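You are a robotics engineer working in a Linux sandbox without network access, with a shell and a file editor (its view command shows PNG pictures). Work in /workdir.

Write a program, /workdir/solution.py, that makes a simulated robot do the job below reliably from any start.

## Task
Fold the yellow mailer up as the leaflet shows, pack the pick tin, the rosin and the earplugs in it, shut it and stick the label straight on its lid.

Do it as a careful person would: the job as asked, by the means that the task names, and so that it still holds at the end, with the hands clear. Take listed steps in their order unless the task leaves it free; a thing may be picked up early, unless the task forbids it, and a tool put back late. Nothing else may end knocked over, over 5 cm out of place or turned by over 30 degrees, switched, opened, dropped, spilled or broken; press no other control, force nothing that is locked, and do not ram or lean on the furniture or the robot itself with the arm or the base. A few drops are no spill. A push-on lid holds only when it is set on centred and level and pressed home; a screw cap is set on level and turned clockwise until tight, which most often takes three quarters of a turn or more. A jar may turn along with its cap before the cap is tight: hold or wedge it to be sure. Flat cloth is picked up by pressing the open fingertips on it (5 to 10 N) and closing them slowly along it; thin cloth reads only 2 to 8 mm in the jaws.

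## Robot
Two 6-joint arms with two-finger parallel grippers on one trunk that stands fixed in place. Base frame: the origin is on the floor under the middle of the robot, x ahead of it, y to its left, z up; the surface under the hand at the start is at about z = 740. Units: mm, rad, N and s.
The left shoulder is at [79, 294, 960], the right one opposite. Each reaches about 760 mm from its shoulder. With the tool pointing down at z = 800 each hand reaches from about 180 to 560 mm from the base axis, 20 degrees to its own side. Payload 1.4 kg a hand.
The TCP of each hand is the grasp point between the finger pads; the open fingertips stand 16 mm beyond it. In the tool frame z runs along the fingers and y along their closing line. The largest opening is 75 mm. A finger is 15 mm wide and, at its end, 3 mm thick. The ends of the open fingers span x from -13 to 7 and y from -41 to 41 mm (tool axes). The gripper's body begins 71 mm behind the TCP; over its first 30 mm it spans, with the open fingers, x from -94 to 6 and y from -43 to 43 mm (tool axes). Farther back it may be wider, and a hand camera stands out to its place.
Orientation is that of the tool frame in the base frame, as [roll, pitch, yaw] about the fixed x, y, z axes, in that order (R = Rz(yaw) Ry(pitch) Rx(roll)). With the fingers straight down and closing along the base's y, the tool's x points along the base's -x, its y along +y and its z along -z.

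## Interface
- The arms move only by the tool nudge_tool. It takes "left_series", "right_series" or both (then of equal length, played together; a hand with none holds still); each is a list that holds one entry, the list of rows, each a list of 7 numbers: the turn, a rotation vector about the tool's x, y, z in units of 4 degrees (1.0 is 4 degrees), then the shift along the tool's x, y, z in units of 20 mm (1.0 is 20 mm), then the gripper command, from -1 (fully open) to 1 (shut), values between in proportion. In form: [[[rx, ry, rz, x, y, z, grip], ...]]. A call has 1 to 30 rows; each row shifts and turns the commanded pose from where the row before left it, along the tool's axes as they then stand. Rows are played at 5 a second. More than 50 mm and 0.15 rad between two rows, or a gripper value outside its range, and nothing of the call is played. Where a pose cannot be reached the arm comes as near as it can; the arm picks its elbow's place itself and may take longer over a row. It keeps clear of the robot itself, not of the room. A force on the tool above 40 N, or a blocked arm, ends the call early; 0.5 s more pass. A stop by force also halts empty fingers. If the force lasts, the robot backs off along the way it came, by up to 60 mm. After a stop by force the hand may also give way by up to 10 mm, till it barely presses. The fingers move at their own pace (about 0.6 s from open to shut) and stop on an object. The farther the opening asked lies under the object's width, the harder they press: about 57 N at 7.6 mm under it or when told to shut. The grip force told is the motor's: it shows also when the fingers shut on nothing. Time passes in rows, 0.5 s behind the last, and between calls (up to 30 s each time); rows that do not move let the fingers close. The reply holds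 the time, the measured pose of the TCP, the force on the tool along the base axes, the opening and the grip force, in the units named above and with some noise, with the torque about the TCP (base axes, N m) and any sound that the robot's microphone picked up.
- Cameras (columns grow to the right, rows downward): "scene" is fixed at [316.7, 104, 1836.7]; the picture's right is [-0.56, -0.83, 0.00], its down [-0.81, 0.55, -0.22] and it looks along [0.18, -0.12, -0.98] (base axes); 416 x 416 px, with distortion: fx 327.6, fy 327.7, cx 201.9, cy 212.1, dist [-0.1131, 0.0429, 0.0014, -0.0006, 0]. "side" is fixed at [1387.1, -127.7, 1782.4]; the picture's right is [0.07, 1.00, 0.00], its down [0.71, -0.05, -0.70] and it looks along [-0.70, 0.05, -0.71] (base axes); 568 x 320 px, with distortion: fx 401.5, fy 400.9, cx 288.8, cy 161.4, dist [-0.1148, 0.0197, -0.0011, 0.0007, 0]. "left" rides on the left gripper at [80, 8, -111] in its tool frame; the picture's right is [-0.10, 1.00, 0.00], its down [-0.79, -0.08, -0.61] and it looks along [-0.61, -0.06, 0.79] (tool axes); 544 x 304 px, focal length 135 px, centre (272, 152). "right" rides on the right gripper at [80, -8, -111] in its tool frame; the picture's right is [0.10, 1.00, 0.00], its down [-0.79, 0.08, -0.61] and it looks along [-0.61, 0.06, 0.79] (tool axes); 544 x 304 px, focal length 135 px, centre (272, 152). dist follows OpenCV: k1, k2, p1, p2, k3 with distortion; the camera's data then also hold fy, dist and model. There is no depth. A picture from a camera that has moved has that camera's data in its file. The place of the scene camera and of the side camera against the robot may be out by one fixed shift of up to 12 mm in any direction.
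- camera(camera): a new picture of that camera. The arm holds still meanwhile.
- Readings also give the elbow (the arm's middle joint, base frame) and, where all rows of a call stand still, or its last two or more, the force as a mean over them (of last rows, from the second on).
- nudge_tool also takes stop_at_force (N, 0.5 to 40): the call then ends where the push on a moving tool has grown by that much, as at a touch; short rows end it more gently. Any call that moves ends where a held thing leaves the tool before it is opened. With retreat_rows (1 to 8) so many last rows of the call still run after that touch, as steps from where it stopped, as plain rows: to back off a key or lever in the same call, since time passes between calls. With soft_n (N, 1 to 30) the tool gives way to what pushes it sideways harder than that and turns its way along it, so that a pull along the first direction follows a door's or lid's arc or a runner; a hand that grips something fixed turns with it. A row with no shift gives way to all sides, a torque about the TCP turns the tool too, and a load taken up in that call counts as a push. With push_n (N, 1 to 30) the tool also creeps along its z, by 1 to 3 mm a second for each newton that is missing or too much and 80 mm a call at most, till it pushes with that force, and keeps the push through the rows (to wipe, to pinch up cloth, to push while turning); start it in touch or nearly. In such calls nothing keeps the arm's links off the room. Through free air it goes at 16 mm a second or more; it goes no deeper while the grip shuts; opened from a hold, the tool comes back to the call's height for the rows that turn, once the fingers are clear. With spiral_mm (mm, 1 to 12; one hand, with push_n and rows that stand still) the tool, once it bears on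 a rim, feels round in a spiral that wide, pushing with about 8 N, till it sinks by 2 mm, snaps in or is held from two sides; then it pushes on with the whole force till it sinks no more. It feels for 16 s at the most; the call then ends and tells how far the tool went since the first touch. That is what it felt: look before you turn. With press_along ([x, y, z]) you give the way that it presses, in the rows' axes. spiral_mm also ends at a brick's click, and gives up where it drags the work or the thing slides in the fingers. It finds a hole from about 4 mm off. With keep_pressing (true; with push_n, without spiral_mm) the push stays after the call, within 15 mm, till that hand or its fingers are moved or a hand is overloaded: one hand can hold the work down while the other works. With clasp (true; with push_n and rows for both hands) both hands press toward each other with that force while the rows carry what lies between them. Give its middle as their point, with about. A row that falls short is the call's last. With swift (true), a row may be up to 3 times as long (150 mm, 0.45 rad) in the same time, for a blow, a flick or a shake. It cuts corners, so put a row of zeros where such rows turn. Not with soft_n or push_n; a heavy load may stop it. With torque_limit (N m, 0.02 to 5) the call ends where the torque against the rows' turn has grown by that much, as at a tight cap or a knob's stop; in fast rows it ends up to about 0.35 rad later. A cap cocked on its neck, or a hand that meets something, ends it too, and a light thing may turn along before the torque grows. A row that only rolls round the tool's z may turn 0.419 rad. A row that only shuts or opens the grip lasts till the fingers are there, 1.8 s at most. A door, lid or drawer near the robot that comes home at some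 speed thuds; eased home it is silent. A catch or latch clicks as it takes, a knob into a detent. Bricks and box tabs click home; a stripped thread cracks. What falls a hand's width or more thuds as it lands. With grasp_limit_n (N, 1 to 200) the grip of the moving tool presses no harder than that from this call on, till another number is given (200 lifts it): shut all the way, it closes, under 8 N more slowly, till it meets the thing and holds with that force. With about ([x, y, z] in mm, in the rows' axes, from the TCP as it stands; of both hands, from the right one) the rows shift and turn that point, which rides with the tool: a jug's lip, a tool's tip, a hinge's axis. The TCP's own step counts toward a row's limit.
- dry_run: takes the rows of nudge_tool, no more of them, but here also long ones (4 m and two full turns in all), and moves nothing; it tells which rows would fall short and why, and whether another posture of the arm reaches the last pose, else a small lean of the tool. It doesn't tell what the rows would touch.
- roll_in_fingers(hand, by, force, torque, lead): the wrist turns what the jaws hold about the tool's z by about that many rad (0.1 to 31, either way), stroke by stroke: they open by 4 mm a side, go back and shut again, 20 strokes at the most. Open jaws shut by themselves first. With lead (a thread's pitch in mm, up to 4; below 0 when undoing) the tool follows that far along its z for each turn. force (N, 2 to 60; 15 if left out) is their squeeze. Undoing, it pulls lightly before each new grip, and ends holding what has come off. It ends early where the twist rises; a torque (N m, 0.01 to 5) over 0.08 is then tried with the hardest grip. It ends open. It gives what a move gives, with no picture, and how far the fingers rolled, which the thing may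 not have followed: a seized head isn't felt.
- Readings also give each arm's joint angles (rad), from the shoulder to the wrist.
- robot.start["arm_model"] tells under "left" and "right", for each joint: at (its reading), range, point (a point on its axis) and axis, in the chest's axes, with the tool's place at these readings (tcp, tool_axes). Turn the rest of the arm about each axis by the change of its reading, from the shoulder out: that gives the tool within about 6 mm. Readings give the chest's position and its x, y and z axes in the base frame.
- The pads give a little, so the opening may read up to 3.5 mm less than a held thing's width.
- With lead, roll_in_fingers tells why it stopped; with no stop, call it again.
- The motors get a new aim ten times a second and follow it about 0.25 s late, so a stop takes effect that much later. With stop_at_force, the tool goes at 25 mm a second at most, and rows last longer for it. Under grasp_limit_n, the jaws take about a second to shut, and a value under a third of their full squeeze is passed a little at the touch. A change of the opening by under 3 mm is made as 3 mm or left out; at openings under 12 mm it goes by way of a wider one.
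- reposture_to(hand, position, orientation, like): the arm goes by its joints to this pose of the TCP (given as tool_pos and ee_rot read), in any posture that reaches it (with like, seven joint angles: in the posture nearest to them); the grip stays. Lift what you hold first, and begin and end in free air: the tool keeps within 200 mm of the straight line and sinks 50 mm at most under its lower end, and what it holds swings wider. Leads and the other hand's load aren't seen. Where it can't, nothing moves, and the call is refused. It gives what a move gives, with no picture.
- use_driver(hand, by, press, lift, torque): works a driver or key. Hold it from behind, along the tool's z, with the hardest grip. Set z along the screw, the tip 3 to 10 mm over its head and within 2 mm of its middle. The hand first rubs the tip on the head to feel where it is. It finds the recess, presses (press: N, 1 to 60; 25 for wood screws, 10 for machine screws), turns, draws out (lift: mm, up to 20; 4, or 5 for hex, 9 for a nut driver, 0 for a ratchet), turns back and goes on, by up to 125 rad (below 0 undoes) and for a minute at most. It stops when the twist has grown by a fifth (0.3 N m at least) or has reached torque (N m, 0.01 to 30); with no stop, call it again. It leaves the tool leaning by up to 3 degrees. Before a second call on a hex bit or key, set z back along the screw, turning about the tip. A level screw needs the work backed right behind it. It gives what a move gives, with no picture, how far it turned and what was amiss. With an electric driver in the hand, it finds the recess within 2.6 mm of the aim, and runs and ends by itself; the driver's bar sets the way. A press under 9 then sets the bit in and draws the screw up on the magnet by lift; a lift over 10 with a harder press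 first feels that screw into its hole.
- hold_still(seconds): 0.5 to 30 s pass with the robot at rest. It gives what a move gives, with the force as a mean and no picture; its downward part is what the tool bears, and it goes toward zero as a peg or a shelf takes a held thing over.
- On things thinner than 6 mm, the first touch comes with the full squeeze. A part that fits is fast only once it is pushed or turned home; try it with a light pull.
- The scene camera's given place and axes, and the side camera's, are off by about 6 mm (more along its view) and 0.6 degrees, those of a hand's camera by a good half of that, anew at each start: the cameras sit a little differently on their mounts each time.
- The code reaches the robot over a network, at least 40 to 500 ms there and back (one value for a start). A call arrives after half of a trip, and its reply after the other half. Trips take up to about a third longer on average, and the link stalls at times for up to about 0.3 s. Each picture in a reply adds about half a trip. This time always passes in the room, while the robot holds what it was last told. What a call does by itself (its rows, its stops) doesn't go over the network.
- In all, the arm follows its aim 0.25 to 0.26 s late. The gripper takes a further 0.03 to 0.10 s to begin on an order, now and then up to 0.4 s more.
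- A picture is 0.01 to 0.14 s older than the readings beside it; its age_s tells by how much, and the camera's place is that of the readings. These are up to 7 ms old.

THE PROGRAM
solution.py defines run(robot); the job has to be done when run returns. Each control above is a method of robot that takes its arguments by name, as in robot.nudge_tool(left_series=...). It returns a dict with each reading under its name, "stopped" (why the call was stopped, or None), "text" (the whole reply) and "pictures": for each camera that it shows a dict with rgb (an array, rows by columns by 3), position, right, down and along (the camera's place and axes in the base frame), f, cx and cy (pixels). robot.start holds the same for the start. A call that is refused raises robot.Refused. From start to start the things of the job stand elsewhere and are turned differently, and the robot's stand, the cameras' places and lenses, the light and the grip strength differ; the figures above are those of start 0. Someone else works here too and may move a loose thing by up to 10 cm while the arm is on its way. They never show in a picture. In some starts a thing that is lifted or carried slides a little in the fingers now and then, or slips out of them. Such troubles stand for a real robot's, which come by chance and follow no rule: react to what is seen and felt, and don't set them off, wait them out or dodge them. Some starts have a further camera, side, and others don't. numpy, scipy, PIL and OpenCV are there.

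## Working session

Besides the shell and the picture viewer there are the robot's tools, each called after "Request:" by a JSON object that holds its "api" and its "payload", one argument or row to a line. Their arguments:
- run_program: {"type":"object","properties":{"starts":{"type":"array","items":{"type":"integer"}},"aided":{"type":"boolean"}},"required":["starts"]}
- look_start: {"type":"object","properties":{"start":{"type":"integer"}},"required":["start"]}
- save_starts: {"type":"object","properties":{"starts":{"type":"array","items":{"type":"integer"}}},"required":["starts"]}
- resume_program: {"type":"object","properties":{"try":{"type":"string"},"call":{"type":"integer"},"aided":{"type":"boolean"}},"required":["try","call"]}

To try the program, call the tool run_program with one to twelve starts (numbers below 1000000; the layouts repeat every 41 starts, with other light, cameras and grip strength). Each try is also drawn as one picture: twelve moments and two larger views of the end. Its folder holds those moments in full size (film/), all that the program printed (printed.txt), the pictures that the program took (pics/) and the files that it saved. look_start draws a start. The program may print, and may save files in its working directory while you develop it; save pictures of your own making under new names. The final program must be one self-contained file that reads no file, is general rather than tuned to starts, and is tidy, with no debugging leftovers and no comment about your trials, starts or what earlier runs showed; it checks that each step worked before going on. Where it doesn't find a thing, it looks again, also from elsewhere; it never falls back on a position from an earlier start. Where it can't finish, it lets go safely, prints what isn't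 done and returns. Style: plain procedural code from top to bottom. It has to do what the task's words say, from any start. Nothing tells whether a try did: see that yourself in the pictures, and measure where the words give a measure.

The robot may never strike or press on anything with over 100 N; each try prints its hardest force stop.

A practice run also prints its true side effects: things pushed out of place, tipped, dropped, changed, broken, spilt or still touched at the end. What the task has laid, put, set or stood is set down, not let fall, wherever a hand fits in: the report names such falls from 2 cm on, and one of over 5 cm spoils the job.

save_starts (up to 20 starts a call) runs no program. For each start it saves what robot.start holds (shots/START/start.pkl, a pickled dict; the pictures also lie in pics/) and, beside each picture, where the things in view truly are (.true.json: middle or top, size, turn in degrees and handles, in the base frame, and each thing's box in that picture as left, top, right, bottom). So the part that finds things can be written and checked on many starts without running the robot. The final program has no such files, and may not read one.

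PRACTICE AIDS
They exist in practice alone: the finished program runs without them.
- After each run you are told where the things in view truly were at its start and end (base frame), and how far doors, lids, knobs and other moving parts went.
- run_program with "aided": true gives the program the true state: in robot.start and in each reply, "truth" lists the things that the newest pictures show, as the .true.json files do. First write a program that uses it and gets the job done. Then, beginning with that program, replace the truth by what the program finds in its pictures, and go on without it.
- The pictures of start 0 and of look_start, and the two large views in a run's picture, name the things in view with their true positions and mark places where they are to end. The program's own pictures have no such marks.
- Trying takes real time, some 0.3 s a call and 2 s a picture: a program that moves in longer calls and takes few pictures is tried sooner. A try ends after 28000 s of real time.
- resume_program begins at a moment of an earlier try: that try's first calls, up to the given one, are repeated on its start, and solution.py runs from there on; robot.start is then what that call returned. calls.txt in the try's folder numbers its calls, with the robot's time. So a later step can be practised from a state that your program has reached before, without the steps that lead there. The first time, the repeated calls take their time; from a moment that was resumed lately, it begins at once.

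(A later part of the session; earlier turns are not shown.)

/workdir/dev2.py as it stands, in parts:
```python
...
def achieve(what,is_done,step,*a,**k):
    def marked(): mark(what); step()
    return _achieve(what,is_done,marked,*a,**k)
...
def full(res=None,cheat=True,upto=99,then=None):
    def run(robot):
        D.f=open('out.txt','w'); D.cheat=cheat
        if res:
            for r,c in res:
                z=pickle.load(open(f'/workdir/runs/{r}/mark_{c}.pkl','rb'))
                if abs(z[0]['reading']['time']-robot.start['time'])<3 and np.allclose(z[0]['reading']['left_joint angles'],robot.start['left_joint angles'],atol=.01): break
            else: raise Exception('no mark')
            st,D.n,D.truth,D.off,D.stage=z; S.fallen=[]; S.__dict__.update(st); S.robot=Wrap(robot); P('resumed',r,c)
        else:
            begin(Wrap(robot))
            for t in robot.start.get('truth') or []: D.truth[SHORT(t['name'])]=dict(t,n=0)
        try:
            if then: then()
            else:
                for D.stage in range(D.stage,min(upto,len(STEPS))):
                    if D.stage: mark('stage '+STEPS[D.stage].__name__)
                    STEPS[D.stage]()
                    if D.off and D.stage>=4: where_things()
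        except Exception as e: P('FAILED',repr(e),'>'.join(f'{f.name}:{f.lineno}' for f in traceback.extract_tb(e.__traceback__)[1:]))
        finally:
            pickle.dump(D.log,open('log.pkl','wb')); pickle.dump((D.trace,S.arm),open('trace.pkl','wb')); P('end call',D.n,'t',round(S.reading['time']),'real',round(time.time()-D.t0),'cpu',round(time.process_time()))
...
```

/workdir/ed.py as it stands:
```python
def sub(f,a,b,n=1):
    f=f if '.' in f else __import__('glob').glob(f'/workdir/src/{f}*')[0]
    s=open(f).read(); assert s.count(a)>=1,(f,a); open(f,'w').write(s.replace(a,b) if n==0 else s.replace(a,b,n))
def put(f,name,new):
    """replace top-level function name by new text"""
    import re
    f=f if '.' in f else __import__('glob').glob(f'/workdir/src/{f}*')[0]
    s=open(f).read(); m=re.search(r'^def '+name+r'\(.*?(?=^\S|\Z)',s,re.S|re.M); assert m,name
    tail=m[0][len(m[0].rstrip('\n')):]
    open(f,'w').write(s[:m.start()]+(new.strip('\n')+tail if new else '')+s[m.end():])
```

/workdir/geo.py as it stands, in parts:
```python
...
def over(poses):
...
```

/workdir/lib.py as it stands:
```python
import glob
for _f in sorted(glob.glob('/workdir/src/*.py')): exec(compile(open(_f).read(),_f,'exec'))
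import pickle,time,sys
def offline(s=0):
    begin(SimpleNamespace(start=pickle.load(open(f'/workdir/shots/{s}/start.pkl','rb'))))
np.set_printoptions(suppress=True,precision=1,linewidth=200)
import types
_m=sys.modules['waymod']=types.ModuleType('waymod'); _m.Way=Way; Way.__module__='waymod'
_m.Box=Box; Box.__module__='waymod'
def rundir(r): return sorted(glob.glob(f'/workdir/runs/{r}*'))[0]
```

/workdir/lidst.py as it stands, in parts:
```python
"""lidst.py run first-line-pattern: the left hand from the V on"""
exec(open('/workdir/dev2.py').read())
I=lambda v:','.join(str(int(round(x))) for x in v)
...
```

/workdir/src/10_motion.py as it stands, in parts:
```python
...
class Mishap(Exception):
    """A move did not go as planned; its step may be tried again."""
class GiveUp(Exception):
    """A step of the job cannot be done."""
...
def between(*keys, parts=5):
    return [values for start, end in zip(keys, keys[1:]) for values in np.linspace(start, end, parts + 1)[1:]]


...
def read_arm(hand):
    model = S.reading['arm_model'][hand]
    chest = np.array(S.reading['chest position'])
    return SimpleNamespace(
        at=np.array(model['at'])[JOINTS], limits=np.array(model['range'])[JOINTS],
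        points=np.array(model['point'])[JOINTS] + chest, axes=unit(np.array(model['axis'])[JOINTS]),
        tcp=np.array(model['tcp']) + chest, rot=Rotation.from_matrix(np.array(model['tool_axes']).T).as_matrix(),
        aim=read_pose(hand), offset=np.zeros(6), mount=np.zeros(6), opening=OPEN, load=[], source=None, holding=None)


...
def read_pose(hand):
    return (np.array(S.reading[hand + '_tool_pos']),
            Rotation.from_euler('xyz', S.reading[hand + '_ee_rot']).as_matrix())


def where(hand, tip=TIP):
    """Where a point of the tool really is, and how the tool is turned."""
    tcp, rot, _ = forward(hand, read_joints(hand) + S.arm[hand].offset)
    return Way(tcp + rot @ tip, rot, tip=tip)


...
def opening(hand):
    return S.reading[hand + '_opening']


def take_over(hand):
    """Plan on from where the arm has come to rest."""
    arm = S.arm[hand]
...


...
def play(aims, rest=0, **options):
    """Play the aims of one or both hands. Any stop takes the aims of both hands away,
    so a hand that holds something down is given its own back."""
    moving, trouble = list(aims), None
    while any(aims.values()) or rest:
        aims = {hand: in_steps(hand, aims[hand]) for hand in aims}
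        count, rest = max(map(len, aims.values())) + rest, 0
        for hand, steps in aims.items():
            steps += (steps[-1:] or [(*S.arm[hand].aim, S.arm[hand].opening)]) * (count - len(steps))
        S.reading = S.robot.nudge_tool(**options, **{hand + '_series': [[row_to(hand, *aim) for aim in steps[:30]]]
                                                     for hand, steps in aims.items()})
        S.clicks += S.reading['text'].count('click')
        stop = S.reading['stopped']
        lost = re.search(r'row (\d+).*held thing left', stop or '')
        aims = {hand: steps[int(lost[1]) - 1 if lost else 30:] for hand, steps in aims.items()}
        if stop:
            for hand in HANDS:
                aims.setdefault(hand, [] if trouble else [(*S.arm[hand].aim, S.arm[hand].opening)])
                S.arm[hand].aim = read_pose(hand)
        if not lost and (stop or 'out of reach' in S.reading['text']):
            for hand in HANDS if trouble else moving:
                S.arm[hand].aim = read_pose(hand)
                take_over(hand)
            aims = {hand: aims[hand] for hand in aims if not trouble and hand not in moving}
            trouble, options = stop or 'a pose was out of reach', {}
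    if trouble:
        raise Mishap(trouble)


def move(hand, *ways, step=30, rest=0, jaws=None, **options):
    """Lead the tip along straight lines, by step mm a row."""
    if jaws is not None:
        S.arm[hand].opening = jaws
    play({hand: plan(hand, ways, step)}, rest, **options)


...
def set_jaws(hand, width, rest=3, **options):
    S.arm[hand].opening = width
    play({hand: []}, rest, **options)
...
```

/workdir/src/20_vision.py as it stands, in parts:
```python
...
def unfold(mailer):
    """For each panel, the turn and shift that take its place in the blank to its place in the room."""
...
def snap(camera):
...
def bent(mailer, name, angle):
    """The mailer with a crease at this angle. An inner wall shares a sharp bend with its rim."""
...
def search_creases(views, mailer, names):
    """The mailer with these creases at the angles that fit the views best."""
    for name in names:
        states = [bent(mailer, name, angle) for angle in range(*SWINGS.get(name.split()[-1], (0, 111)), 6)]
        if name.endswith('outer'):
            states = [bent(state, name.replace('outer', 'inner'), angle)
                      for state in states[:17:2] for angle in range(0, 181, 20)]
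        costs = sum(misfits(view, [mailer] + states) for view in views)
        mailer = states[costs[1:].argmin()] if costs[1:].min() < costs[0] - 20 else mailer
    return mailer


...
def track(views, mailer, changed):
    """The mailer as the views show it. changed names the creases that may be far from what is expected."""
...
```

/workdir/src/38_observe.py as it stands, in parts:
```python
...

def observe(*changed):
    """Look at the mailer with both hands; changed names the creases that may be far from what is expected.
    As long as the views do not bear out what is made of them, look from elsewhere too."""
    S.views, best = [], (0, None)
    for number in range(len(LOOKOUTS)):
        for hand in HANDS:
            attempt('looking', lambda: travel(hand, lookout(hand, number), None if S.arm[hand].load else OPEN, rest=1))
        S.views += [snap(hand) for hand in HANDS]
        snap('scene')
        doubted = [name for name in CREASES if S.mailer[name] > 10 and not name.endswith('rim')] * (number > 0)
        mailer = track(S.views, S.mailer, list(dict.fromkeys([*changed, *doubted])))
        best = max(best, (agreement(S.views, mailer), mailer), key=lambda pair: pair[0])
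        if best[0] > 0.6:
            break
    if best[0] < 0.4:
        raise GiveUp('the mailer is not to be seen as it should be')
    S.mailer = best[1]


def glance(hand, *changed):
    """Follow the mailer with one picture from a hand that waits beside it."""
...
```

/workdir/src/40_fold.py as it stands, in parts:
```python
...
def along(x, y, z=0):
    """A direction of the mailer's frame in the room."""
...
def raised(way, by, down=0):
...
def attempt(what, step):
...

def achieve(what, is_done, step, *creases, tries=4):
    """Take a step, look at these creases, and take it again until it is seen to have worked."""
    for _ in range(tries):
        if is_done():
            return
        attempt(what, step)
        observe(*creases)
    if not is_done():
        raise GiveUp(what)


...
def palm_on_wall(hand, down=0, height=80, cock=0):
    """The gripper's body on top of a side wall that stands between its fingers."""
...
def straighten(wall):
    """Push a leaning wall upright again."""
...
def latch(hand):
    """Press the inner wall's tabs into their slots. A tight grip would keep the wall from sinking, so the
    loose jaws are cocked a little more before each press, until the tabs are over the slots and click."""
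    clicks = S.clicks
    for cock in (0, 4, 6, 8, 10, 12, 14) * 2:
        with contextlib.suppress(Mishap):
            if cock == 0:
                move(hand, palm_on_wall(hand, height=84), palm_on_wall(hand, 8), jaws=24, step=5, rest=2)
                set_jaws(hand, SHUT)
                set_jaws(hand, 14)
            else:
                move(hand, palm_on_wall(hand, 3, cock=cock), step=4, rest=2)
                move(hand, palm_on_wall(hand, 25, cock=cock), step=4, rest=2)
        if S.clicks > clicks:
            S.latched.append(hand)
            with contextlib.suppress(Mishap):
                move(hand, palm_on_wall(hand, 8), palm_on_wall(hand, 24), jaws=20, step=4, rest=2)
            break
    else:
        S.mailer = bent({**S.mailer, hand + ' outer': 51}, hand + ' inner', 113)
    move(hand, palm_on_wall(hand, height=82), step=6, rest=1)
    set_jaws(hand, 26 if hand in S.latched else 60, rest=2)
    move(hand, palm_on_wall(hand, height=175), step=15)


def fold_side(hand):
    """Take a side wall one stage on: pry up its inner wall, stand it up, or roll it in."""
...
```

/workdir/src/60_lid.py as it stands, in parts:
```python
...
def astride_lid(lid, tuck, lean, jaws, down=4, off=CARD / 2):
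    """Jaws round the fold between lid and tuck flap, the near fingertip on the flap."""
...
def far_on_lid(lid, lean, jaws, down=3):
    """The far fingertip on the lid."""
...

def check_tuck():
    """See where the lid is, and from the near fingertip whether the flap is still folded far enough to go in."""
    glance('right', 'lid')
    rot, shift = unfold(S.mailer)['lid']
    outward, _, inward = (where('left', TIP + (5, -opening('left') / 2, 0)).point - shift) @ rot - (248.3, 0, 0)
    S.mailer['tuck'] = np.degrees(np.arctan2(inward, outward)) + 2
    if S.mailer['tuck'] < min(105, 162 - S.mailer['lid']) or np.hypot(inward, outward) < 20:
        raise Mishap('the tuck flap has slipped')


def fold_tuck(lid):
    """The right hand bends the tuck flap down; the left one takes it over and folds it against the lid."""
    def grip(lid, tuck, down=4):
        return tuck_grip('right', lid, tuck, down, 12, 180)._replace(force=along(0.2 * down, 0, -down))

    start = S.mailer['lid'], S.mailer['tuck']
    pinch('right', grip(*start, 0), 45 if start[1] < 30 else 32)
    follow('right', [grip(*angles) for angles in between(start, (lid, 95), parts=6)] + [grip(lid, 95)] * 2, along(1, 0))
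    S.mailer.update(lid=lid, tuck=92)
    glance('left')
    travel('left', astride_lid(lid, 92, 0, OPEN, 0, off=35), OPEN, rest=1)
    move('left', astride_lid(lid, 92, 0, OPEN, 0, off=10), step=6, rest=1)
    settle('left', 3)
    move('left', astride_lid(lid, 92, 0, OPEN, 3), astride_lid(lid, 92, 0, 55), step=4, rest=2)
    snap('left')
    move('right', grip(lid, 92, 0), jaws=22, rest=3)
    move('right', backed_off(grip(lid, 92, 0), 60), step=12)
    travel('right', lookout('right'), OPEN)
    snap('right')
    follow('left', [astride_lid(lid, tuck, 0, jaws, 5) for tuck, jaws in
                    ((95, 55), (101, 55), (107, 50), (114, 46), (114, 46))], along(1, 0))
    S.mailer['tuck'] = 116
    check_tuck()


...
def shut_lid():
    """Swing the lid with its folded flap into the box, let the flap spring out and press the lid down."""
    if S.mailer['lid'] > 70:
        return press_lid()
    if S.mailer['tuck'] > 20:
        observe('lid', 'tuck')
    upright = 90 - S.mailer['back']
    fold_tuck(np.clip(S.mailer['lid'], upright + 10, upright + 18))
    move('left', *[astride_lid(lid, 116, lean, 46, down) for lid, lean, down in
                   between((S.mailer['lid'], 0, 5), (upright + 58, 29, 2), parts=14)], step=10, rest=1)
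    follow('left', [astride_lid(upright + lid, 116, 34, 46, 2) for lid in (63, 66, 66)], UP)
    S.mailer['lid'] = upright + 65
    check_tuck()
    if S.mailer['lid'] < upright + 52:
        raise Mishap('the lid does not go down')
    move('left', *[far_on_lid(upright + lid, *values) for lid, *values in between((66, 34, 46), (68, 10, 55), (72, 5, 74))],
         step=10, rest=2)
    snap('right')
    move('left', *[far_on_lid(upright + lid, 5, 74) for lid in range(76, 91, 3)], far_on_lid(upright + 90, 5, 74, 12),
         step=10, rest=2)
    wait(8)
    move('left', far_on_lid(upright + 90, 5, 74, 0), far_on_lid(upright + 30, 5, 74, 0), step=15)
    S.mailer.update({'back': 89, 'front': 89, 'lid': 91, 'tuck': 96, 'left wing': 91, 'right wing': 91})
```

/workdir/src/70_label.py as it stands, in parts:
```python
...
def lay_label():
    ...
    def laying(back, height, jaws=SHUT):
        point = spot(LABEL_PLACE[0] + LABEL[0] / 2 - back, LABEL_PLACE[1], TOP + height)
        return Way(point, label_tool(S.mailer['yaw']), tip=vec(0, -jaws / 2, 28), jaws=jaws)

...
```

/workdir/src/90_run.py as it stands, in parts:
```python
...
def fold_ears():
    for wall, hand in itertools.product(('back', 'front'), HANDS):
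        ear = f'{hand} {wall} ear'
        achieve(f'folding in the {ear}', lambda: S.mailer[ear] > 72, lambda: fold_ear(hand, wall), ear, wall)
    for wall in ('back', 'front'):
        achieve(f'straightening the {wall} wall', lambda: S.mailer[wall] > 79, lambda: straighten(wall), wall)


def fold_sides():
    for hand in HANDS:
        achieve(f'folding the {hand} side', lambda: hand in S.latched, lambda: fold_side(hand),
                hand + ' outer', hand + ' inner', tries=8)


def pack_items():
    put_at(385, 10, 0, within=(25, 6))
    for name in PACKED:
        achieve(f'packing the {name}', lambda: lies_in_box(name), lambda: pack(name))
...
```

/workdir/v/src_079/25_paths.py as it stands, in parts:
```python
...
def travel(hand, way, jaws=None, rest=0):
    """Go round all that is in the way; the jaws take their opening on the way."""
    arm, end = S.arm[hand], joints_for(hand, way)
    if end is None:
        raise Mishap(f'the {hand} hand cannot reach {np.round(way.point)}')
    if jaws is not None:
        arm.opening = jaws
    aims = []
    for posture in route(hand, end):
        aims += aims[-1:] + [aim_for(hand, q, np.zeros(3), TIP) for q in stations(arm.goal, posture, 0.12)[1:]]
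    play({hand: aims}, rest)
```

```bash
cd /workdir; cat > /tmp/e.py <<'EOF'
exec(open('/workdir/ed.py').read())
# 1 aim
sub('10',"aim=read_pose(hand), offset=np.zeros(6), mount=np.zeros(6), opening=OPEN, load=[], source=None, holding=None)",
 "aim=read_pose(hand), astray=False, offset=np.zeros(6), mount=np.zeros(6),\n        opening=OPEN, load=[], source=None, holding=None)")
sub('10',"""                aims.setdefault(hand, [] if trouble else [(*S.arm[hand].aim, S.arm[hand].opening)])
                S.arm[hand].aim = read_pose(hand)
""","""                aims.setdefault(hand, [] if trouble else [(*S.arm[hand].aim, S.arm[hand].opening)])
                S.arm[hand].aim, S.arm[hand].astray = read_pose(hand), True
""")
sub('10',"""                S.arm[hand].aim = read_pose(hand)
                take_over(hand)
""","""                S.arm[hand].aim, S.arm[hand].astray = read_pose(hand), True
                take_over(hand)
""")
sub('10',"def move(hand, *ways,",'''def renew_aim(hand):
    """Rows are steps from the robot's own aim, which a stop leaves only roughly known. In free air it is set anew."""
    tcp, rot = S.arm[hand].aim
    with contextlib.suppress(S.robot.Refused):
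        S.reading = S.robot.reposture_to(hand=hand, position=tcp.tolist(), like=S.reading[hand + '_joint angles'],
                                         orientation=Rotation.from_matrix(rot).as_euler('xyz').tolist())
        S.arm[hand].astray = bool(S.reading['stopped'])


def move(hand, *ways,''')
sub('25',"    play({hand: aims}, rest)\n","    play({hand: aims}, rest)\n    if arm.astray:\n        renew_aim(hand)\n")
put('10','follow','''
def follow(hand, ways, across, extra=0):
    """Take the ways one by one; while a load keeps the tip off its place along the direction across, push harder.
    Gives the extra force that it has come to."""
    for way in ways:
        move(hand, way._replace(force=way.force + extra * across), step=10, rest=1)
        extra = np.clip(extra + (way.point - where(hand, way.tip).point) @ across / 9, -3, 3)
    return extra
''')
# 2 latch
sub('40',"""        if S.clicks > clicks:
            S.latched.append(hand)
""","""        if S.clicks > clicks:
""")
sub('40',"""    else:
        S.mailer = bent({**S.mailer, hand + ' outer': 51}, hand + ' inner', 113)
    move(hand, palm_on_wall(hand, height=82), step=6, rest=1)
    set_jaws(hand, 26 if hand in S.latched else 60, rest=2)
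    move(hand, palm_on_wall(hand, height=175), step=15)
""","""    attempt('easing off', lambda: move(hand, palm_on_wall(hand, height=82), step=6, rest=1))
    set_jaws(hand, 26 if S.clicks > clicks else 60, rest=2)
    if S.clicks == clicks:
        S.mailer = bent({**S.mailer, hand + ' outer': 51}, hand + ' inner', 113)
    move(hand, palm_on_wall(hand, height=175), step=15)
""")
sub('40',"    attempt('easing off', lambda: move(hand, palm_on_wall(hand, height=82), step=6, rest=1))\n","    move(hand, palm_on_wall(hand, height=82), step=6, rest=1)\n")
put('90','fold_sides','''
def fold_sides():
    for hand in HANDS:
        clicks = S.clicks
        achieve(f'folding the {hand} side', lambda: S.clicks > clicks, lambda: fold_side(hand),
                hand + ' outer', hand + ' inner', tries=8)
        S.latched.append(hand)
        S.mailer.update({f'{hand} {name}': 90 for name in ('outer', 'rim', 'inner')})
''')
# 3 straighten
sub('90',"""        achieve(f'straightening the {wall} wall', lambda: S.mailer[wall] > 79, lambda: straighten(wall), wall)
""","""        achieve(f'straightening the {wall} wall', lambda: S.mailer[wall] > 79, lambda: straighten(wall), wall,
                tries=2, needed=False)
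""")
sub('40',"def achieve(what, is_done, step, *creases, tries=4):","def achieve(what, is_done, step, *creases, tries=4, needed=True):")
sub('40',"    if not is_done():\n        raise GiveUp(what)","    if needed and not is_done():\n        raise GiveUp(what)")
# 5 vision
sub('38',"""        doubted = [name for name in CREASES if S.mailer[name] > 10 and not name.endswith('rim')] * (number > 0)
        mailer = track(S.views, S.mailer, list(dict.fromkeys([*changed, *doubted])))
""","""        mailer = track(S.views, S.mailer, list(dict.fromkeys([*changed, *loose_creases() * (number > 0)])))
""")
sub('38',"def observe(*changed):",'''def loose_creases():
    """The creases that have been bent and that no latched side wall holds."""
    held = ('front', 'back', *S.latched) if S.latched else ()
    return [name for name in CREASES if S.mailer[name] > 10 and name.split()[0] not in held and 'rim' not in name]


def observe(*changed):''')
sub('20',"""                      for state in states[:17:2] for angle in range(0, 181, 20)]
""","""                      for state in states[:17:2] for angle in range(0, 181, 20)]
        if name == 'lid' and 'tuck' in names:
            states = [bent(state, 'tuck', angle) for state in states for angle in range(10, 111, 20)]
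""")
# 4 lid
put('60','check_tuck','''
def leave_lid(why):
    """Open the jaws and lift them off the lid, which springs back."""
    take_over('left')
    set_jaws('left', OPEN)
    S.mailer.update(lid=28, tuck=55)
    move('left', raised(where('left'), 100), step=8)
    raise Mishap(why)


def check_tuck(least):
    """See where the lid is, and from the near fingertip how far the flap is folded."""
    glance('right', 'lid')
    rot, shift = unfold(S.mailer)['lid']
    outward, _, inward = (where('left', TIP + (5, -opening('left') / 2, 0)).point - shift) @ rot - (248.3, 0, 0)
    S.mailer['tuck'] = np.degrees(np.arctan2(inward, outward)) + 2
    if S.mailer['tuck'] < min(least, 162 - S.mailer['lid']) or np.hypot(inward, outward) < 20:
        leave_lid('the tuck flap has slipped')
''')
sub('60','''def fold_tuck(lid):
    """The right hand bends the tuck flap down; the left one takes it over and folds it against the lid."""''','''def hand_tuck_over(lid):
    """The right hand bends the tuck flap down, and the left one takes it over."""''')
sub('60',"""    snap('right')
    follow('left', [astride_lid(lid, tuck, 0, jaws, 5) for tuck, jaws in
                    ((95, 55), (101, 55), (107, 50), (114, 46), (114, 46))], along(1, 0))
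    S.mailer['tuck'] = 116
    check_tuck()
""",'''

def fold_tuck():
    """Close the jaws until the flap is folded far enough to go into the box, and no further: it has to
    spring out again to hold the lid. Gives the jaws' opening."""
    lid, extra = S.mailer['lid'], 0
    for tuck, jaws in ((95, 55), (101, 55), (107, 50), (110, 48), (114, 46), (116, 44)):
        extra = follow('left', [astride_lid(lid, tuck, 0, jaws, 5)], along(1, 0), extra)
        if tuck > 105:
            S.mailer['tuck'] = 116
            check_tuck(tuck - 12)
            if S.mailer['tuck'] > 116:
                break
    return jaws


def swing_lid(upright, jaws):
    """Take the lid down until the folded flap's edge is in the box."""
    move('left', *[astride_lid(lid, 116, lean, jaws, down) for lid, lean, down in
                   between((S.mailer['lid'], 0, 5), (upright + 58, 29, 2), parts=14)], step=10, rest=1)
    extra = 0
    for lids in ((63, 66, 66), (66, 68), (68, 70)):
        extra = follow('left', [astride_lid(upright + lid, 116, 34, jaws, 2) for lid in lids], UP, extra)
        S.mailer['lid'] = upright + 65
        check_tuck(105)
        if S.mailer['lid'] > upright + 56:
            return
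    if S.mailer['lid'] < upright + 52:
        leave_lid('the lid does not go down')
''')
s=open('/workdir/src/60_lid.py').read()
a=s.index("    fold_tuck(np.clip("); b=s.index("    move('left', *[far_on_lid(upright + lid, *values)")
s=s[:a]+"""    hand_tuck_over(np.clip(S.mailer['lid'], upright + 10, upright + 18))
    jaws = fold_tuck()
    swing_lid(upright, jaws)
"""+s[b:]
s=s.replace("between((66, 34, 46), (68, 10, 55)","between((66, 34, jaws), (68, 10, 55)")
open('/workdir/src/60_lid.py','w').write(s)
sub('70',"tip=vec(0, -jaws / 2, 28)","tip=vec(0, -jaws / 2, 26)")
sub('/workdir/dev2.py',"S.fallen=[]; S.__dict__.update(st);","S.fallen=[]; S.__dict__.update(st); [a.__dict__.setdefault('astray',True) for a in S.arm.values()];")
EOF
python /tmp/e.py && sed -n 40,130p src/60_lid.py; grep -n "S.latched" src/*.py; cat fk.sh; ./fk.sh "1 12" "14 36"
```

```text
    point = on_panel('lid', 203, 5, -CARD / 2, {**S.mailer, 'lid': lid})
    return Way(point, lid_tool(lean), -down * UP, TIP + (5, jaws / 2, 0), jaws)


def leave_lid(why):
    """Open the jaws and lift them off the lid, which springs back."""
    take_over('left')
    set_jaws('left', OPEN)
    S.mailer.update(lid=28, tuck=55)
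    move('left', raised(where('left'), 100), step=8)
    raise Mishap(why)


def check_tuck(least):
    """See where the lid is, and from the near fingertip how far the flap is folded."""
    glance('right', 'lid')
    rot, shift = unfold(S.mailer)['lid']
    outward, _, inward = (where('left', TIP + (5, -opening('left') / 2, 0)).point - shift) @ rot - (248.3, 0, 0)
    S.mailer['tuck'] = np.degrees(np.arctan2(inward, outward)) + 2
    if S.mailer['tuck'] < min(least, 162 - S.mailer['lid']) or np.hypot(inward, outward) < 20:
        leave_lid('the tuck flap has slipped')


def hand_tuck_over(lid):
    """The right hand bends the tuck flap down, and the left one takes it over."""
    def grip(lid, tuck, down=4):
        return tuck_grip('right', lid, tuck, down, 12, 180)._replace(force=along(0.2 * down, 0, -down))

    start = S.mailer['lid'], S.mailer['tuck']
    pinch('right', grip(*start, 0), 45 if start[1] < 30 else 32)
    follow('right', [grip(*angles) for angles in between(start, (lid, 95), parts=6)] + [grip(lid, 95)] * 2, along(1, 0))
    S.mailer.update(lid=lid, tuck=92)
    glance('left')
    travel('left', astride_lid(lid, 92, 0, OPEN, 0, off=35), OPEN, rest=1)
    move('left', astride_lid(lid, 92, 0, OPEN, 0, off=10), step=6, rest=1)
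    settle('left', 3)
    move('left', astride_lid(lid, 92, 0, OPEN, 3), astride_lid(lid, 92, 0, 55), step=4, rest=2)
    snap('left')
    move('right', grip(lid, 92, 0), jaws=22, rest=3)
    move('right', backed_off(grip(lid, 92, 0), 60), step=12)
    travel('right', lookout('right'), OPEN)


def fold_tuck():
    """Close the jaws until the flap is folded far enough to go into the box, and no further: it has to
    spring out again to hold the lid. Gives the jaws' opening."""
    lid, extra = S.mailer['lid'], 0
    for tuck, jaws in ((95, 55), (101, 55), (107, 50), (110, 48), (114, 46), (116, 44)):
        extra = follow('left', [astride_lid(lid, tuck, 0, jaws, 5)], along(1, 0), extra)
        if tuck > 105:
            S.mailer['tuck'] = 116
            check_tuck(tuck - 12)
            if S.mailer['tuck'] > 116:
                break
    return jaws


def swing_lid(upright, jaws):
    """Take the lid down until the folded flap's edge is in the box."""
    move('left', *[astride_lid(lid, 116, lean, jaws, down) for lid, lean, down in
                   between((S.mailer['lid'], 0, 5), (upright + 58, 29, 2), parts=14)], step=10, rest=1)
    extra = 0
    for lids in ((63, 66, 66), (66, 68), (68, 70)):
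        extra = follow('left', [astride_lid(upright + lid, 116, 34, jaws, 2) for lid in lids], UP, extra)
        S.mailer['lid'] = upright + 65
        check_tuck(105)
        if S.mailer['lid'] > upright + 56:
            return
    if S.mailer['lid'] < upright + 52:
        leave_lid('the lid does not go down')


def press_lid():
    hold('left', spot(-35, 0, TOP), facing('left', -75, 30), 14)
    wait(8)
    let_go('left')


def shut_lid():
    """Swing the lid with its folded flap into the box, let the flap spring out and press the lid down."""
    if S.mailer['lid'] > 70:
        return press_lid()
    if S.mailer['tuck'] > 20:
        observe('lid', 'tuck')
    upright = 90 - S.mailer['back']
    hand_tuck_over(np.clip(S.mailer['lid'], upright + 10, upright + 18))
    jaws = fold_tuck()
    swing_lid(upright, jaws)
    move('left', *[far_on_lid(upright + lid, *values) for lid, *values in between((66, 34, jaws), (68, 10, 55), (72, 5, 74))],
         step=10, rest=2)
    snap('right')
src/10_motion.py:364:    S.things, S.clicks, S.latched, S.fallen = {'stand': STAND}, 0, [], []
src/38_observe.py:15:    held = ('front', 'back', *S.latched) if S.latched else ()
src/40_fold.py:159:    elif S.latched:
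src/40_fold.py:160:        drag(S.latched[0], target)
src/40_fold.py:173:        if 25 < S.mailer['lid'] < 80 or not S.latched and max(S.mailer[hand + ' outer'] for hand in HANDS) > 15:
src/40_fold.py:303:    hold(hand, spot(x, SIDE[hand] * (22 if S.latched else 38), CARD), facing(hand, -90, 30, roll), force)
src/90_run.py:34:        S.latched.append(hand)
#!/bin/bash
# fk.sh "2 3" "8 9": offline job on two cores
(LIM=${LIM:--3} python fake2.py $1 > a.txt 2>&1 &  LIM=${LIM:--3} python fake2.py $2 > b.txt 2>&1; wait); cat a.txt b.txt | tr -d '\000' | grep -av "^ *$" | sed "s/attempt>//g; s/'[lr] raise_wall>pry[a-z>]* arm': -9,\? \?//g; s/'l [a-z_>]* forearm-card': -[0-9]*,\? \?//g; s/'//g; s/real [0-9]* cpu [0-9]*//" | cut -c1-330 | uniq
1 [385.  23.] end call 477 t 1156  
     {pushes: 3, raise_wall>put_at SLACK: 12, raise_wall>pinch SLACK: 17, raise_wall SLACK: 4, shut_lid>hand_tuck_over SLACK: 5}
12 [345.  34.] end call 485 t 1180  
     {pushes: 3, make_room>push_item>hold SLACK: 5, make_room>push_item SLACK: 5, }
14 [385.   0.] end call 479 t 1161  
     {pushes: 3, raise_wall>put_at SLACK: 12, raise_wall>pinch SLACK: 5, fold_ear>bend_over SLACK: 5}
36 [385.   0.] end call 472 t 1158  
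     {pushes: 3, raise_wall>put_at SLACK: 12, raise_wall>pinch SLACK: 5, fold_ear>bend_over SLACK: 5}
```

```bash
cd /workdir; cat > solution.py <<'EOF'
exec(open('/workdir/dev2.py').read())
run=full(cheat=False)
EOF
```

```text
(no output)
```

Request:
{"api": "run_program", "payload": {
  "starts": [4,8,19,30,38,3,6,9,13,15,16,18],
  "aided": true
}}

```text
start 4: the program ran to its end; ended at 1558 s after 817 calls; force stops 0; side effects: none; picture: runs/089_start4/film.png
truly, at the start (base frame, mm): yellow mailer middle [441.0, -37.0, 741.0], turned -57.0 degrees; pick tin middle [345.0, 313.0, 748.0], turned -84.0 degrees; yellow mailer inside top [444.0, -35.0, 743.0], turned -57.0 degrees; rosin middle [521.0, 333.0, 748.0], turned -46.0 degrees; earplugs middle [428.0, 282.0, 748.0], turned -91.0 degrees; label middle [386.0, -393.0, 815.0], turned -70.0 degrees; yellow mailer front wall middle [361.0, -89.0, 741.0], turned to 0.0 degrees (shut 90.0, open 0.0); yellow mailer left front ear middle [292.0, 17.0, 741.0], turned to -0.0 degrees (shut 90.0, open 0.0); yellow mailer right front ear middle [431.0, -194.0, 741.0], turned to -0.0 degrees (shut 90.0, open 0.0); yellow mailer left outer wall middle [364.0, 81.0, 741.0], turned to -0.0 degrees (shut 90.0, open 0.0); yellow mailer left wall top middle [342.0, 115.0, 741.0], turned to 0.0 degrees (shut 90.0, open 0.0); yellow mailer left inner wall middle [320.0, 148.0, 741.0], turned to 0.0 degrees (shut 90.0, open 0.0); yellow mailer right outer wall middle [518.0, -154.0, 741.0], turned to -0.0 degrees (shut 90.0, open 0.0); yellow mailer back wall middle [521.0, 16.0, 741.0], turned to -0.0 degrees (shut 90.0, open 0.0); yellow mailer left back ear middle [451.0, 121.0, 741.0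], turned to 0.0 degrees (shut 90.0, open 0.0); yellow mailer right wall top middle [540.0, -188.0, 741.0], turned to 0.0 degrees (shut 90.0, open 0.0)
truly, at the end (base frame, mm): yellow mailer middle [385.0, -20.0, 741.0], turned -67.0 degrees; pick tin middle [403.0, -48.0, 751.0], turned 22.0 degrees; yellow mailer inside top [388.0, -19.0, 743.0], turned -67.0 degrees; rosin middle [378.0, 19.0, 751.0], turned 22.0 degrees; earplugs middle [399.0, -43.0, 768.0], turned -157.0 degrees; label middle [393.0, -38.0, 815.0], turned -68.0 degrees; yellow mailer right wall top middle [424.0, -113.0, 816.0], turned to 81.5 degrees (shut 90.0, open 0.0); yellow mailer left wall top middle [346.0, 72.0, 816.0], turned to 79.8 degrees (shut 90.0, open 0.0); yellow mailer right front ear middle [393.0, -125.0, 777.0], turned to 89.5 degrees (shut 90.0, open 0.0); yellow mailer left back ear middle [375.0, 84.0, 777.0], turned to 89.5 degrees (shut 90.0, open 0.0); yellow mailer right outer wall middle [425.0, -116.0, 779.0], turned to 89.7 degrees (shut 90.0, open 0.0); yellow mailer left outer wall middle [344.0, 75.0, 779.0], turned to 89.7 degrees (shut 90.0, open 0.0); yellow mailer right lid wing middle [422.0, -104.0, 786.0], turned to 90.5 degrees (shut 90.0, open 0.0); yellow mailer left lid wing middle [350.0, 65.0, 786.0], turned to 90.2 degrees (shut 90.0, open 0.0); yellow mailer right inner wall middle [422.0, -109.0, 780.0], turned to 97.9 degrees (shut 90.0, open 0.0); yellow mailer left inner wall middle [347.0, 68.0, 780.0], turned to 99.6 degrees (shut 90.0, open 0.0)
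truly, parts that move: yellow mailer front wall turns from 90 (shut) to 0 (open) degrees: 0 at the start, 0 to 142.4 on the way, 89.4 at the end; yellow mailer left front ear turns from 90 (shut) to 0 (open) degrees: -0 at the start, -1.2 to 146.5 on the way, 89.5 at the end; yellow mailer right front ear turns from 90 (shut) to 0 (open) degrees: -0 at the start, -23.5 to 148.5 on the way, 89.5 at the end; yellow mailer left outer wall turns from 90 (shut) to 0 (open) degrees: -0 at the start, -0 to 92.5 on the way, 89.7 at the end; yellow mailer left wall top turns from 90 (shut) to 0 (open) degrees: 0 at the start, -2.7 to 82.4 on the way, 79.8 at the end; yellow mailer left inner wall turns from 90 (shut) to 0 (open) degrees: 0 at the start, 0 to 130.4 on the way, 99.6 at the end; yellow mailer right outer wall turns from 90 (shut) to 0 (open) degrees: -0 at the start, -0 to 90.4 on the way, 89.7 at the end; yellow mailer back wall turns from 90 (shut) to 0 (open) degrees: -0 at the start, -0 to 142.4 on the way, 90.9 at the end
raising the front wall: a pose was out of reach
shutting the lid: the lid does not go down

start 8: the program ran to its end; ended at 1795 s after 879 calls; force stops 2, the hardest at 40 N; side effects: none; picture: runs/089_start8/film.png
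truly, at the start (base frame, mm): yellow mailer middle [459.0, -125.0, 741.0], turned -115.0 degrees; pick tin middle [366.0, 216.0, 748.0], turned -76.0 degrees; yellow mailer inside top [463.0, -127.0, 743.0], turned -115.0 degrees; rosin middle [574.0, 251.0, 748.0], turned 81.0 degrees; earplugs middle [483.0, 216.0, 748.0], turned -92.0 degrees; label middle [480.0, -531.0, 815.0], turned -72.0 degrees; yellow mailer right inner wall middle [365.0, -324.0, 741.0], turned to 0.0 degrees (shut 90.0, open 0.0); yellow mailer right wall top middle [382.0, -288.0, 741.0], turned to 0.0 degrees (shut 90.0, open 0.0); label feeder middle [516.0, -519.0, 777.0], turned -72.0 degrees; yellow mailer right outer wall middle [399.0, -252.0, 741.0], turned to -0.0 degrees (shut 90.0, open 0.0); yellow mailer right front ear middle [320.0, -199.0, 741.0], turned to -0.0 degrees (shut 90.0, open 0.0); yellow mailer right back ear middle [491.0, -280.0, 741.0], turned to 0.0 degrees (shut 90.0, open 0.0)
truly, at the end (base frame, mm): yellow mailer middle [375.0, -25.0, 741.0], turned -66.0 degrees; pick tin middle [381.0, -33.0, 751.0], turned 23.0 degrees; yellow mailer inside top [379.0, -24.0, 743.0], turned -66.0 degrees; rosin middle [364.0, 29.0, 751.0], turned 20.0 degrees; earplugs middle [387.0, -23.0, 768.0], turned -161.0 degrees; label middle [383.0, -46.0, 815.0], turned -66.0 degrees; yellow mailer left inner wall middle [308.0, 124.0, 799.0], turned to 62.3 degrees (shut 90.0, open 0.0); yellow mailer right wall top middle [416.0, -117.0, 816.0], turned to 83.8 degrees (shut 90.0, open 0.0); yellow mailer right front ear middle [385.0, -130.0, 778.0], turned to 89.5 degrees (shut 90.0, open 0.0); yellow mailer left wall top middle [303.0, 136.0, 763.0], turned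 to 37.8 degrees (shut 90.0, open 0.0); yellow mailer left back ear middle [362.0, 82.0, 777.0], turned to 83.3 degrees (shut 90.0, open 0.0); yellow mailer right outer wall middle [418.0, -120.0, 779.0], turned to 89.7 degrees (shut 90.0, open 0.0); yellow mailer left lid wing middle [339.0, 60.0, 786.0], turned to 88.7 degrees (shut 90.0, open 0.0); yellow mailer right lid wing middle [414.0, -109.0, 786.0], turned to 89.2 degrees (shut 90.0, open 0.0); yellow mailer right inner wall middle [415.0, -113.0, 780.0], turned to 95.6 degrees (shut 90.0, open 0.0); yellow mailer left outer wall middle [318.0, 102.0, 751.0], turned to 14.8 degrees (shut 90.0, open 0.0)
truly, parts that move: yellow mailer right inner wall turns from 90 (shut) to 0 (open) degrees: 0 at the start, 0 to 135.3 on the way, 95.6 at the end; yellow mailer right wall top turns from 90 (shut) to 0 (open) degrees: 0 at the start, -2.7 to 84.3 on the way, 83.8 at the end; yellow mailer right outer wall turns from 90 (shut) to 0 (open) degrees: -0 at the start, -0 to 90.9 on the way, 89.7 at the end; yellow mailer right front ear turns from 90 (shut) to 0 (open) degrees: -0 at the start, -23.1 to 149.9 on the way, 89.5 at the end; yellow mailer right back ear turns from 90 (shut) to 0 (open) degrees: 0 at the start, -1.1 to 147.1 on the way, 89.5 at the end; yellow mailer front wall turns from 90 (shut) to 0 (open) degrees: 0 at the start, 0 to 142.5 on the way, 88.1 at the end; yellow mailer right lid wing turns from 90 (shut) to 0 (open) degrees: 0 at the start, 0 to 148.2 on the way, 89.2 at the end; yellow mailer back wall turns from 90 (shut) to 0 (open) degrees: -0 at the start, -0.1 to 142.2 on the way, 91 at the end
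raising the front wall: a pose was out of reach
moving the mailer: stopped in row 1 (left hand): the force on the tool passed its limit at 40 N (the readings are from after the stop); the commanded pose is now the measured one

start 19: the program ran to its end; ended at 1537 s after 794 calls; force stops 0; side effects: none; picture: runs/089_start19/film.png
truly, at the start (base frame, mm): yellow mailer middle [372.0, 39.0, 741.0], turned -117.0 degrees; pick tin middle [282.0, 346.0, 748.0], turned -72.0 degrees; yellow mailer inside top [376.0, 37.0, 743.0], turned -117.0 degrees; rosin middle [502.0, 444.0, 748.0], turned 179.0 degrees; earplugs middle [382.0, 408.0, 748.0], turned -92.0 degrees; label middle [358.0, -331.0, 815.0], turned -78.0 degrees; yellow mailer right front ear middle [231.0, -32.0, 741.0], turned to -0.0 degrees (shut 90.0, open 0.0); yellow mailer right outer wall middle [309.0, -87.0, 741.0], turned to -0.0 degrees (shut 90.0, open 0.0); yellow mailer right wall top middle [291.0, -123.0, 741.0], turned to 0.0 degrees (shut 90.0, open 0.0); yellow mailer right inner wall middle [273.0, -158.0, 741.0], turned to 0.0 degrees (shut 90.0, open 0.0); yellow mailer front wall middle [287.0, 82.0, 741.0], turned to 0.0 degrees (shut 90.0, open 0.0); yellow mailer right back ear middle [400.0, -117.0, 741.0], turned to 0.0 degrees (shut 90.0, open 0.0); yellow mailer back wall middle [458.0, -5.0, 741.0], turned to -0.0 degrees (shut 90.0, open 0.0); yellow mailer right lid wing middle [489.0, -154.0, 741.0], turned to 0.0 degrees (shut 90.0, open 0.0); yellow mailer left front ear middle [345.0, 194.0, 741.0], turned to -0.0 degrees (shut 90.0, open 0.0); yellow mailer left outer wall middle [436.0, 164.0, 741.0], turned to -0.0 degrees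 (shut 90.0, open 0.0)
truly, at the end (base frame, mm): yellow mailer middle [385.0, -20.0, 741.0], turned -62.0 degrees; pick tin middle [403.0, -45.0, 751.0], turned 28.0 degrees; yellow mailer inside top [389.0, -18.0, 743.0], turned -62.0 degrees; rosin middle [373.0, 15.0, 751.0], turned -152.0 degrees; earplugs middle [399.0, -38.0, 768.0], turned -152.0 degrees; label middle [396.0, -36.0, 815.0], turned -62.0 degrees; yellow mailer left wall top middle [337.0, 68.0, 816.0], turned to 86.2 degrees (shut 90.0, open 0.0); label feeder middle [395.0, -323.0, 777.0], turned -78.0 degrees; yellow mailer right wall top middle [433.0, -108.0, 815.0], turned to 93.0 degrees (shut 90.0, open 0.0); yellow mailer left back ear middle [366.0, 83.0, 777.0], turned to 89.5 degrees (shut 90.0, open 0.0); yellow mailer right front ear middle [404.0, -124.0, 777.0], turned to 89.5 degrees (shut 90.0, open 0.0); yellow mailer left outer wall middle [336.0, 71.0, 779.0], turned to 89.6 degrees (shut 90.0, open 0.0); yellow mailer left lid wing middle [343.0, 62.0, 786.0], turned to 90.6 degrees (shut 90.0, open 0.0); yellow mailer right outer wall middle [434.0, -111.0, 779.0], turned to 89.6 degrees (shut 90.0, open 0.0); yellow mailer left inner wall middle [339.0, 65.0, 780.0], turned to 93.3 degrees (shut 90.0, open 0.0); yellow mailer right lid wing middle [430.0, -99.0, 786.0], turned to 91.7 degrees (shut 90.0, open 0.0)
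truly, parts that move: yellow mailer right front ear turns from 90 (shut) to 0 (open) degrees: -0 at the start, -24.1 to 145.2 on the way, 89.5 at the end; yellow mailer right outer wall turns from 90 (shut) to 0 (open) degrees: -0 at the start, -0.8 to 90.4 on the way, 89.6 at the end; yellow mailer right wall top turns from 90 (shut) to 0 (open) degrees: 0 at the start, -2.7 to 93.2 on the way, 93 at the end; yellow mailer right inner wall turns from 90 (shut) to 0 (open) degrees: 0 at the start, -0.1 to 138.8 on the way, 86.4 at the end; yellow mailer front wall turns from 90 (shut) to 0 (open) degrees: 0 at the start, -0.1 to 140.1 on the way, 89.4 at the end; yellow mailer right back ear turns from 90 (shut) to 0 (open) degrees: 0 at the start, -1.1 to 149.5 on the way, 89.5 at the end; yellow mailer back wall turns from 90 (shut) to 0 (open) degrees: -0 at the start, -0.2 to 141 on the way, 90.9 at the end; yellow mailer right lid wing turns from 90 (shut) to 0 (open) degrees: 0 at the start, 0 to 154 on the way, 91.7 at the end

start 30: the program ran to its end; ended at 1371 s after 713 calls; force stops 0; side effects: none; picture: runs/089_start30/film.png
truly, at the start (base frame, mm): yellow mailer middle [381.0, 3.0, 741.0], turned -114.0 degrees; pick tin middle [319.0, 281.0, 748.0], turned -91.0 degrees; yellow mailer inside top [385.0, 1.0, 743.0], turned -114.0 degrees; rosin middle [517.0, 338.0, 748.0], turned 151.0 degrees; earplugs middle [411.0, 356.0, 748.0], turned -78.0 degrees; label middle [389.0, -394.0, 815.0], turned -94.0 degrees; yellow mailer left front ear middle [345.0, 156.0, 741.0], turned to -0.0 degrees (shut 90.0, open 0.0); yellow mailer left wall top middle [453.0, 168.0, 741.0], turned to 0.0 degrees (shut 90.0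, open 0.0); yellow mailer left outer wall middle [437.0, 131.0, 741.0], turned to -0.0 degrees (shut 90.0, open 0.0); yellow mailer left inner wall middle [469.0, 205.0, 741.0], turned to 0.0 degrees (shut 90.0, open 0.0); label feeder middle [427.0, -396.0, 777.0], turned -94.0 degrees; yellow mailer front wall middle [293.0, 41.0, 741.0], turned to 0.0 degrees (shut 90.0, open 0.0); yellow mailer left back ear middle [518.0, 81.0, 741.0], turned to 0.0 degrees (shut 90.0, open 0.0); yellow mailer right inner wall middle [293.0, -200.0, 741.0], turned to 0.0 degrees (shut 90.0, open 0.0); yellow mailer back wall middle [469.0, -36.0, 741.0], turned to -0.0 degrees (shut 90.0, open 0.0); yellow mailer right wall top middle [309.0, -163.0, 741.0], turned to 0.0 degrees (shut 90.0, open 0.0)
truly, at the end (base frame, mm): yellow mailer middle [383.0, -32.0, 741.0], turned -67.0 degrees; pick tin middle [401.0, -59.0, 751.0], turned -157.0 degrees; yellow mailer inside top [387.0, -30.0, 743.0], turned -67.0 degrees; rosin middle [379.0, 2.0, 751.0], turned -158.0 degrees; earplugs middle [410.0, -46.0, 768.0], turned 22.0 degrees; label middle [392.0, -48.0, 815.0], turned -67.0 degrees; yellow mailer left wall top middle [344.0, 60.0, 816.0], turned to 88.5 degrees (shut 90.0, open 0.0); yellow mailer right wall top middle [423.0, -124.0, 816.0], turned to 80.8 degrees (shut 90.0, open 0.0); yellow mailer left back ear middle [373.0, 73.0, 777.0], turned to 89.5 degrees (shut 90.0, open 0.0); yellow mailer right front ear middle [392.0, -137.0, 777.0], turned to 89.5 degrees (shut 90.0, open 0.0); yellow mailer left outer wall middle [343.0, 64.0, 779.0], turned to 89.6 degrees (shut 90.0, open 0.0); yellow mailer left lid wing middle [349.0, 53.0, 786.0], turned to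 92.1 degrees (shut 90.0, open 0.0); yellow mailer left inner wall middle [345.0, 57.0, 779.0], turned to 90.9 degrees (shut 90.0, open 0.0); yellow mailer right outer wall middle [424.0, -127.0, 779.0], turned to 89.7 degrees (shut 90.0, open 0.0); yellow mailer right lid wing middle [421.0, -116.0, 786.0], turned to 89.2 degrees (shut 90.0, open 0.0); yellow mailer right inner wall middle [421.0, -120.0, 780.0], turned to 98.5 degrees (shut 90.0, open 0.0)
truly, parts that move: yellow mailer left front ear turns from 90 (shut) to 0 (open) degrees: -0 at the start, -1.2 to 143.4 on the way, 89.5 at the end; yellow mailer left wall top turns from 90 (shut) to 0 (open) degrees: 0 at the start, -2.7 to 89.8 on the way, 88.5 at the end; yellow mailer left outer wall turns from 90 (shut) to 0 (open) degrees: -0 at the start, -0 to 91.8 on the way, 89.6 at the end; yellow mailer left inner wall turns from 90 (shut) to 0 (open) degrees: 0 at the start, 0 to 134.9 on the way, 90.9 at the end; yellow mailer front wall turns from 90 (shut) to 0 (open) degrees: 0 at the start, 0 to 139.8 on the way, 89.4 at the end; yellow mailer left back ear turns from 90 (shut) to 0 (open) degrees: 0 at the start, -12.1 to 147.6 on the way, 89.5 at the end; yellow mailer right inner wall turns from 90 (shut) to 0 (open) degrees: 0 at the start, 0 to 139.6 on the way, 98.5 at the end; yellow mailer back wall turns from 90 (shut) to 0 (open) degrees: -0 at the start, -0 to 142.2 on the way, 90.9 at the end

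start 38: the program ran to its end; ended at 1569 s after 793 calls; force stops 0; side effects: none; picture: runs/089_start38/film.png
truly, at the start (base frame, mm): yellow mailer middle [322.0, -46.0, 741.0], turned -102.0 degrees; pick tin middle [252.0, 276.0, 748.0], turned -114.0 degrees; yellow mailer inside top [326.0, -47.0, 743.0], turned -102.0 degrees; rosin middle [502.0, 336.0, 748.0], turned -148.0 degrees; earplugs middle [364.0, 301.0, 748.0], turned -84.0 degrees; label middle [386.0, -433.0, 815.0], turned -122.0 degrees; yellow mailer front wall middle [229.0, -26.0, 741.0], turned to 0.0 degrees (shut 90.0, open 0.0); yellow mailer right front ear middle [202.0, -149.0, 741.0], turned to -0.0 degrees (shut 90.0, open 0.0); yellow mailer right outer wall middle [292.0, -183.0, 741.0], turned to -0.0 degrees (shut 90.0, open 0.0); yellow mailer back wall middle [416.0, -67.0, 741.0], turned to -0.0 degrees (shut 90.0, open 0.0); yellow mailer left front ear middle [257.0, 98.0, 741.0], turned to -0.0 degrees (shut 90.0, open 0.0); yellow mailer left inner wall middle [370.0, 169.0, 741.0], turned to 0.0 degrees (shut 90.0, open 0.0); yellow mailer right wall top middle [283.0, -223.0, 741.0], turned to 0.0 degrees (shut 90.0, open 0.0); yellow mailer left outer wall middle [352.0, 91.0, 741.0], turned to -0.0 degrees (shut 90.0, open 0.0); yellow mailer left wall top middle [361.0, 130.0, 741.0], turned to 0.0 degrees (shut 90.0, open 0.0); yellow mailer right back ear middle [387.0, -190.0, 741.0], turned to 0.0 degrees (shut 90.0, open 0.0)
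truly, at the end (base frame, mm): yellow mailer middle [376.0, -15.0, 741.0], turned -65.0 degrees; pick tin middle [389.0, -43.0, 751.0], turned -156.0 degrees; yellow mailer inside top [380.0, -13.0, 743.0], turned -65.0 degrees; rosin middle [367.0, 17.0, 751.0], turned -155.0 degrees; earplugs middle [396.0, -29.0, 768.0], turned 25.0 degrees; label middle [376.0, -38.0, 815.0], turned -65.0 degrees; yellow mailer left wall top middle [333.0, 76.0, 816.0], turned to 85.5 degrees (shut 90.0, open 0.0); yellow mailer right wall top middle [419.0, -105.0, 816.0], turned to 81.0 degrees (shut 90.0, open 0.0); yellow mailer left back ear middle [362.0, 89.0, 777.0], turned to 89.5 degrees (shut 90.0, open 0.0); yellow mailer right front ear middle [389.0, -119.0, 777.0], turned to 89.5 degrees (shut 90.0, open 0.0); yellow mailer left outer wall middle [332.0, 79.0, 779.0], turned to 89.6 degrees (shut 90.0, open 0.0); yellow mailer left lid wing middle [339.0, 68.0, 786.0], turned to 93.7 degrees (shut 90.0, open 0.0); yellow mailer left inner wall middle [335.0, 72.0, 780.0], turned to 93.9 degrees (shut 90.0, open 0.0); yellow mailer right outer wall middle [420.0, -108.0, 779.0], turned to 89.7 degrees (shut 90.0, open 0.0); yellow mailer right lid wing middle [417.0, -97.0, 786.0], turned to 89.2 degrees (shut 90.0, open 0.0); yellow mailer right inner wall middle [417.0, -102.0, 780.0], turned to 98.4 degrees (shut 90.0, open 0.0)
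truly, parts that move: yellow mailer front wall turns from 90 (shut) to 0 (open) degrees: 0 at the start, 0 to 141.2 on the way, 89.4 at the end; yellow mailer right front ear turns from 90 (shut) to 0 (open) degrees: -0 at the start, -24.3 to 139.3 on the way, 89.5 at the end; yellow mailer right outer wall turns from 90 (shut) to 0 (open) degrees: -0 at the start, -0.2 to 90.4 on the way, 89.7 at the end; yellow mailer back wall turns from 90 (shut) to 0 (open) degrees: -0 at the start, -0 to 142.2 on the way, 90.9 at the end; yellow mailer left front ear turns from 90 (shut) to 0 (open) degrees: -0 at the start, -1.2 to 145.5 on the way, 89.5 at the end; yellow mailer left inner wall turns from 90 (shut) to 0 (open) degrees: 0 at the start, 0 to 132.5 on the way, 93.9 at the end; yellow mailer right wall top turns from 90 (shut) to 0 (open) degrees: 0 at the start, -2.8 to 81.2 on the way, 81 at the end; yellow mailer left outer wall turns from 90 (shut) to 0 (open) degrees: -0 at the start, -0 to 91 on the way, 89.6 at the end

start 3: the program ran to its end; ended at 1562 s after 819 calls; force stops 0; side effects: none; picture: runs/089_start3/film.png
truly, at the start (base frame, mm): yellow mailer middle [464.0, -165.0, 741.0], turned -112.0 degrees; pick tin middle [383.0, 191.0, 748.0], turned -86.0 degrees; yellow mailer inside top [468.0, -167.0, 743.0], turned -112.0 degrees; rosin middle [593.0, 224.0, 748.0], turned 21.0 degrees; earplugs middle [485.0, 150.0, 748.0], turned -80.0 degrees; label middle [455.0, -516.0, 815.0], turned -103.0 degrees; yellow mailer right front ear middle [329.0, -247.0, 741.0], turned to -0.0 degrees (shut 90.0, open 0.0); yellow mailer right outer wall middle [412.0, -296.0, 741.0], turned to -0.0 degrees (shut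 90.0, open 0.0); yellow mailer right wall top middle [397.0, -333.0, 741.0], turned to 0.0 degrees (shut 90.0, open 0.0); yellow mailer right inner wall middle [382.0, -370.0, 741.0], turned to 0.0 degrees (shut 90.0, open 0.0); yellow mailer front wall middle [375.0, -129.0, 741.0], turned to 0.0 degrees (shut 90.0, open 0.0); yellow mailer right back ear middle [505.0, -318.0, 741.0], turned to 0.0 degrees (shut 90.0, open 0.0); yellow mailer back wall middle [553.0, -201.0, 741.0], turned to -0.0 degrees (shut 90.0, open 0.0); yellow mailer left front ear middle [423.0, -13.0, 741.0], turned to -0.0 degrees (shut 90.0, open 0.0); yellow mailer right lid wing middle [596.0, -347.0, 741.0], turned to 0.0 degrees (shut 90.0, open 0.0); yellow mailer left outer wall middle [517.0, -35.0, 741.0], turned to -0.0 degrees (shut 90.0, open 0.0)
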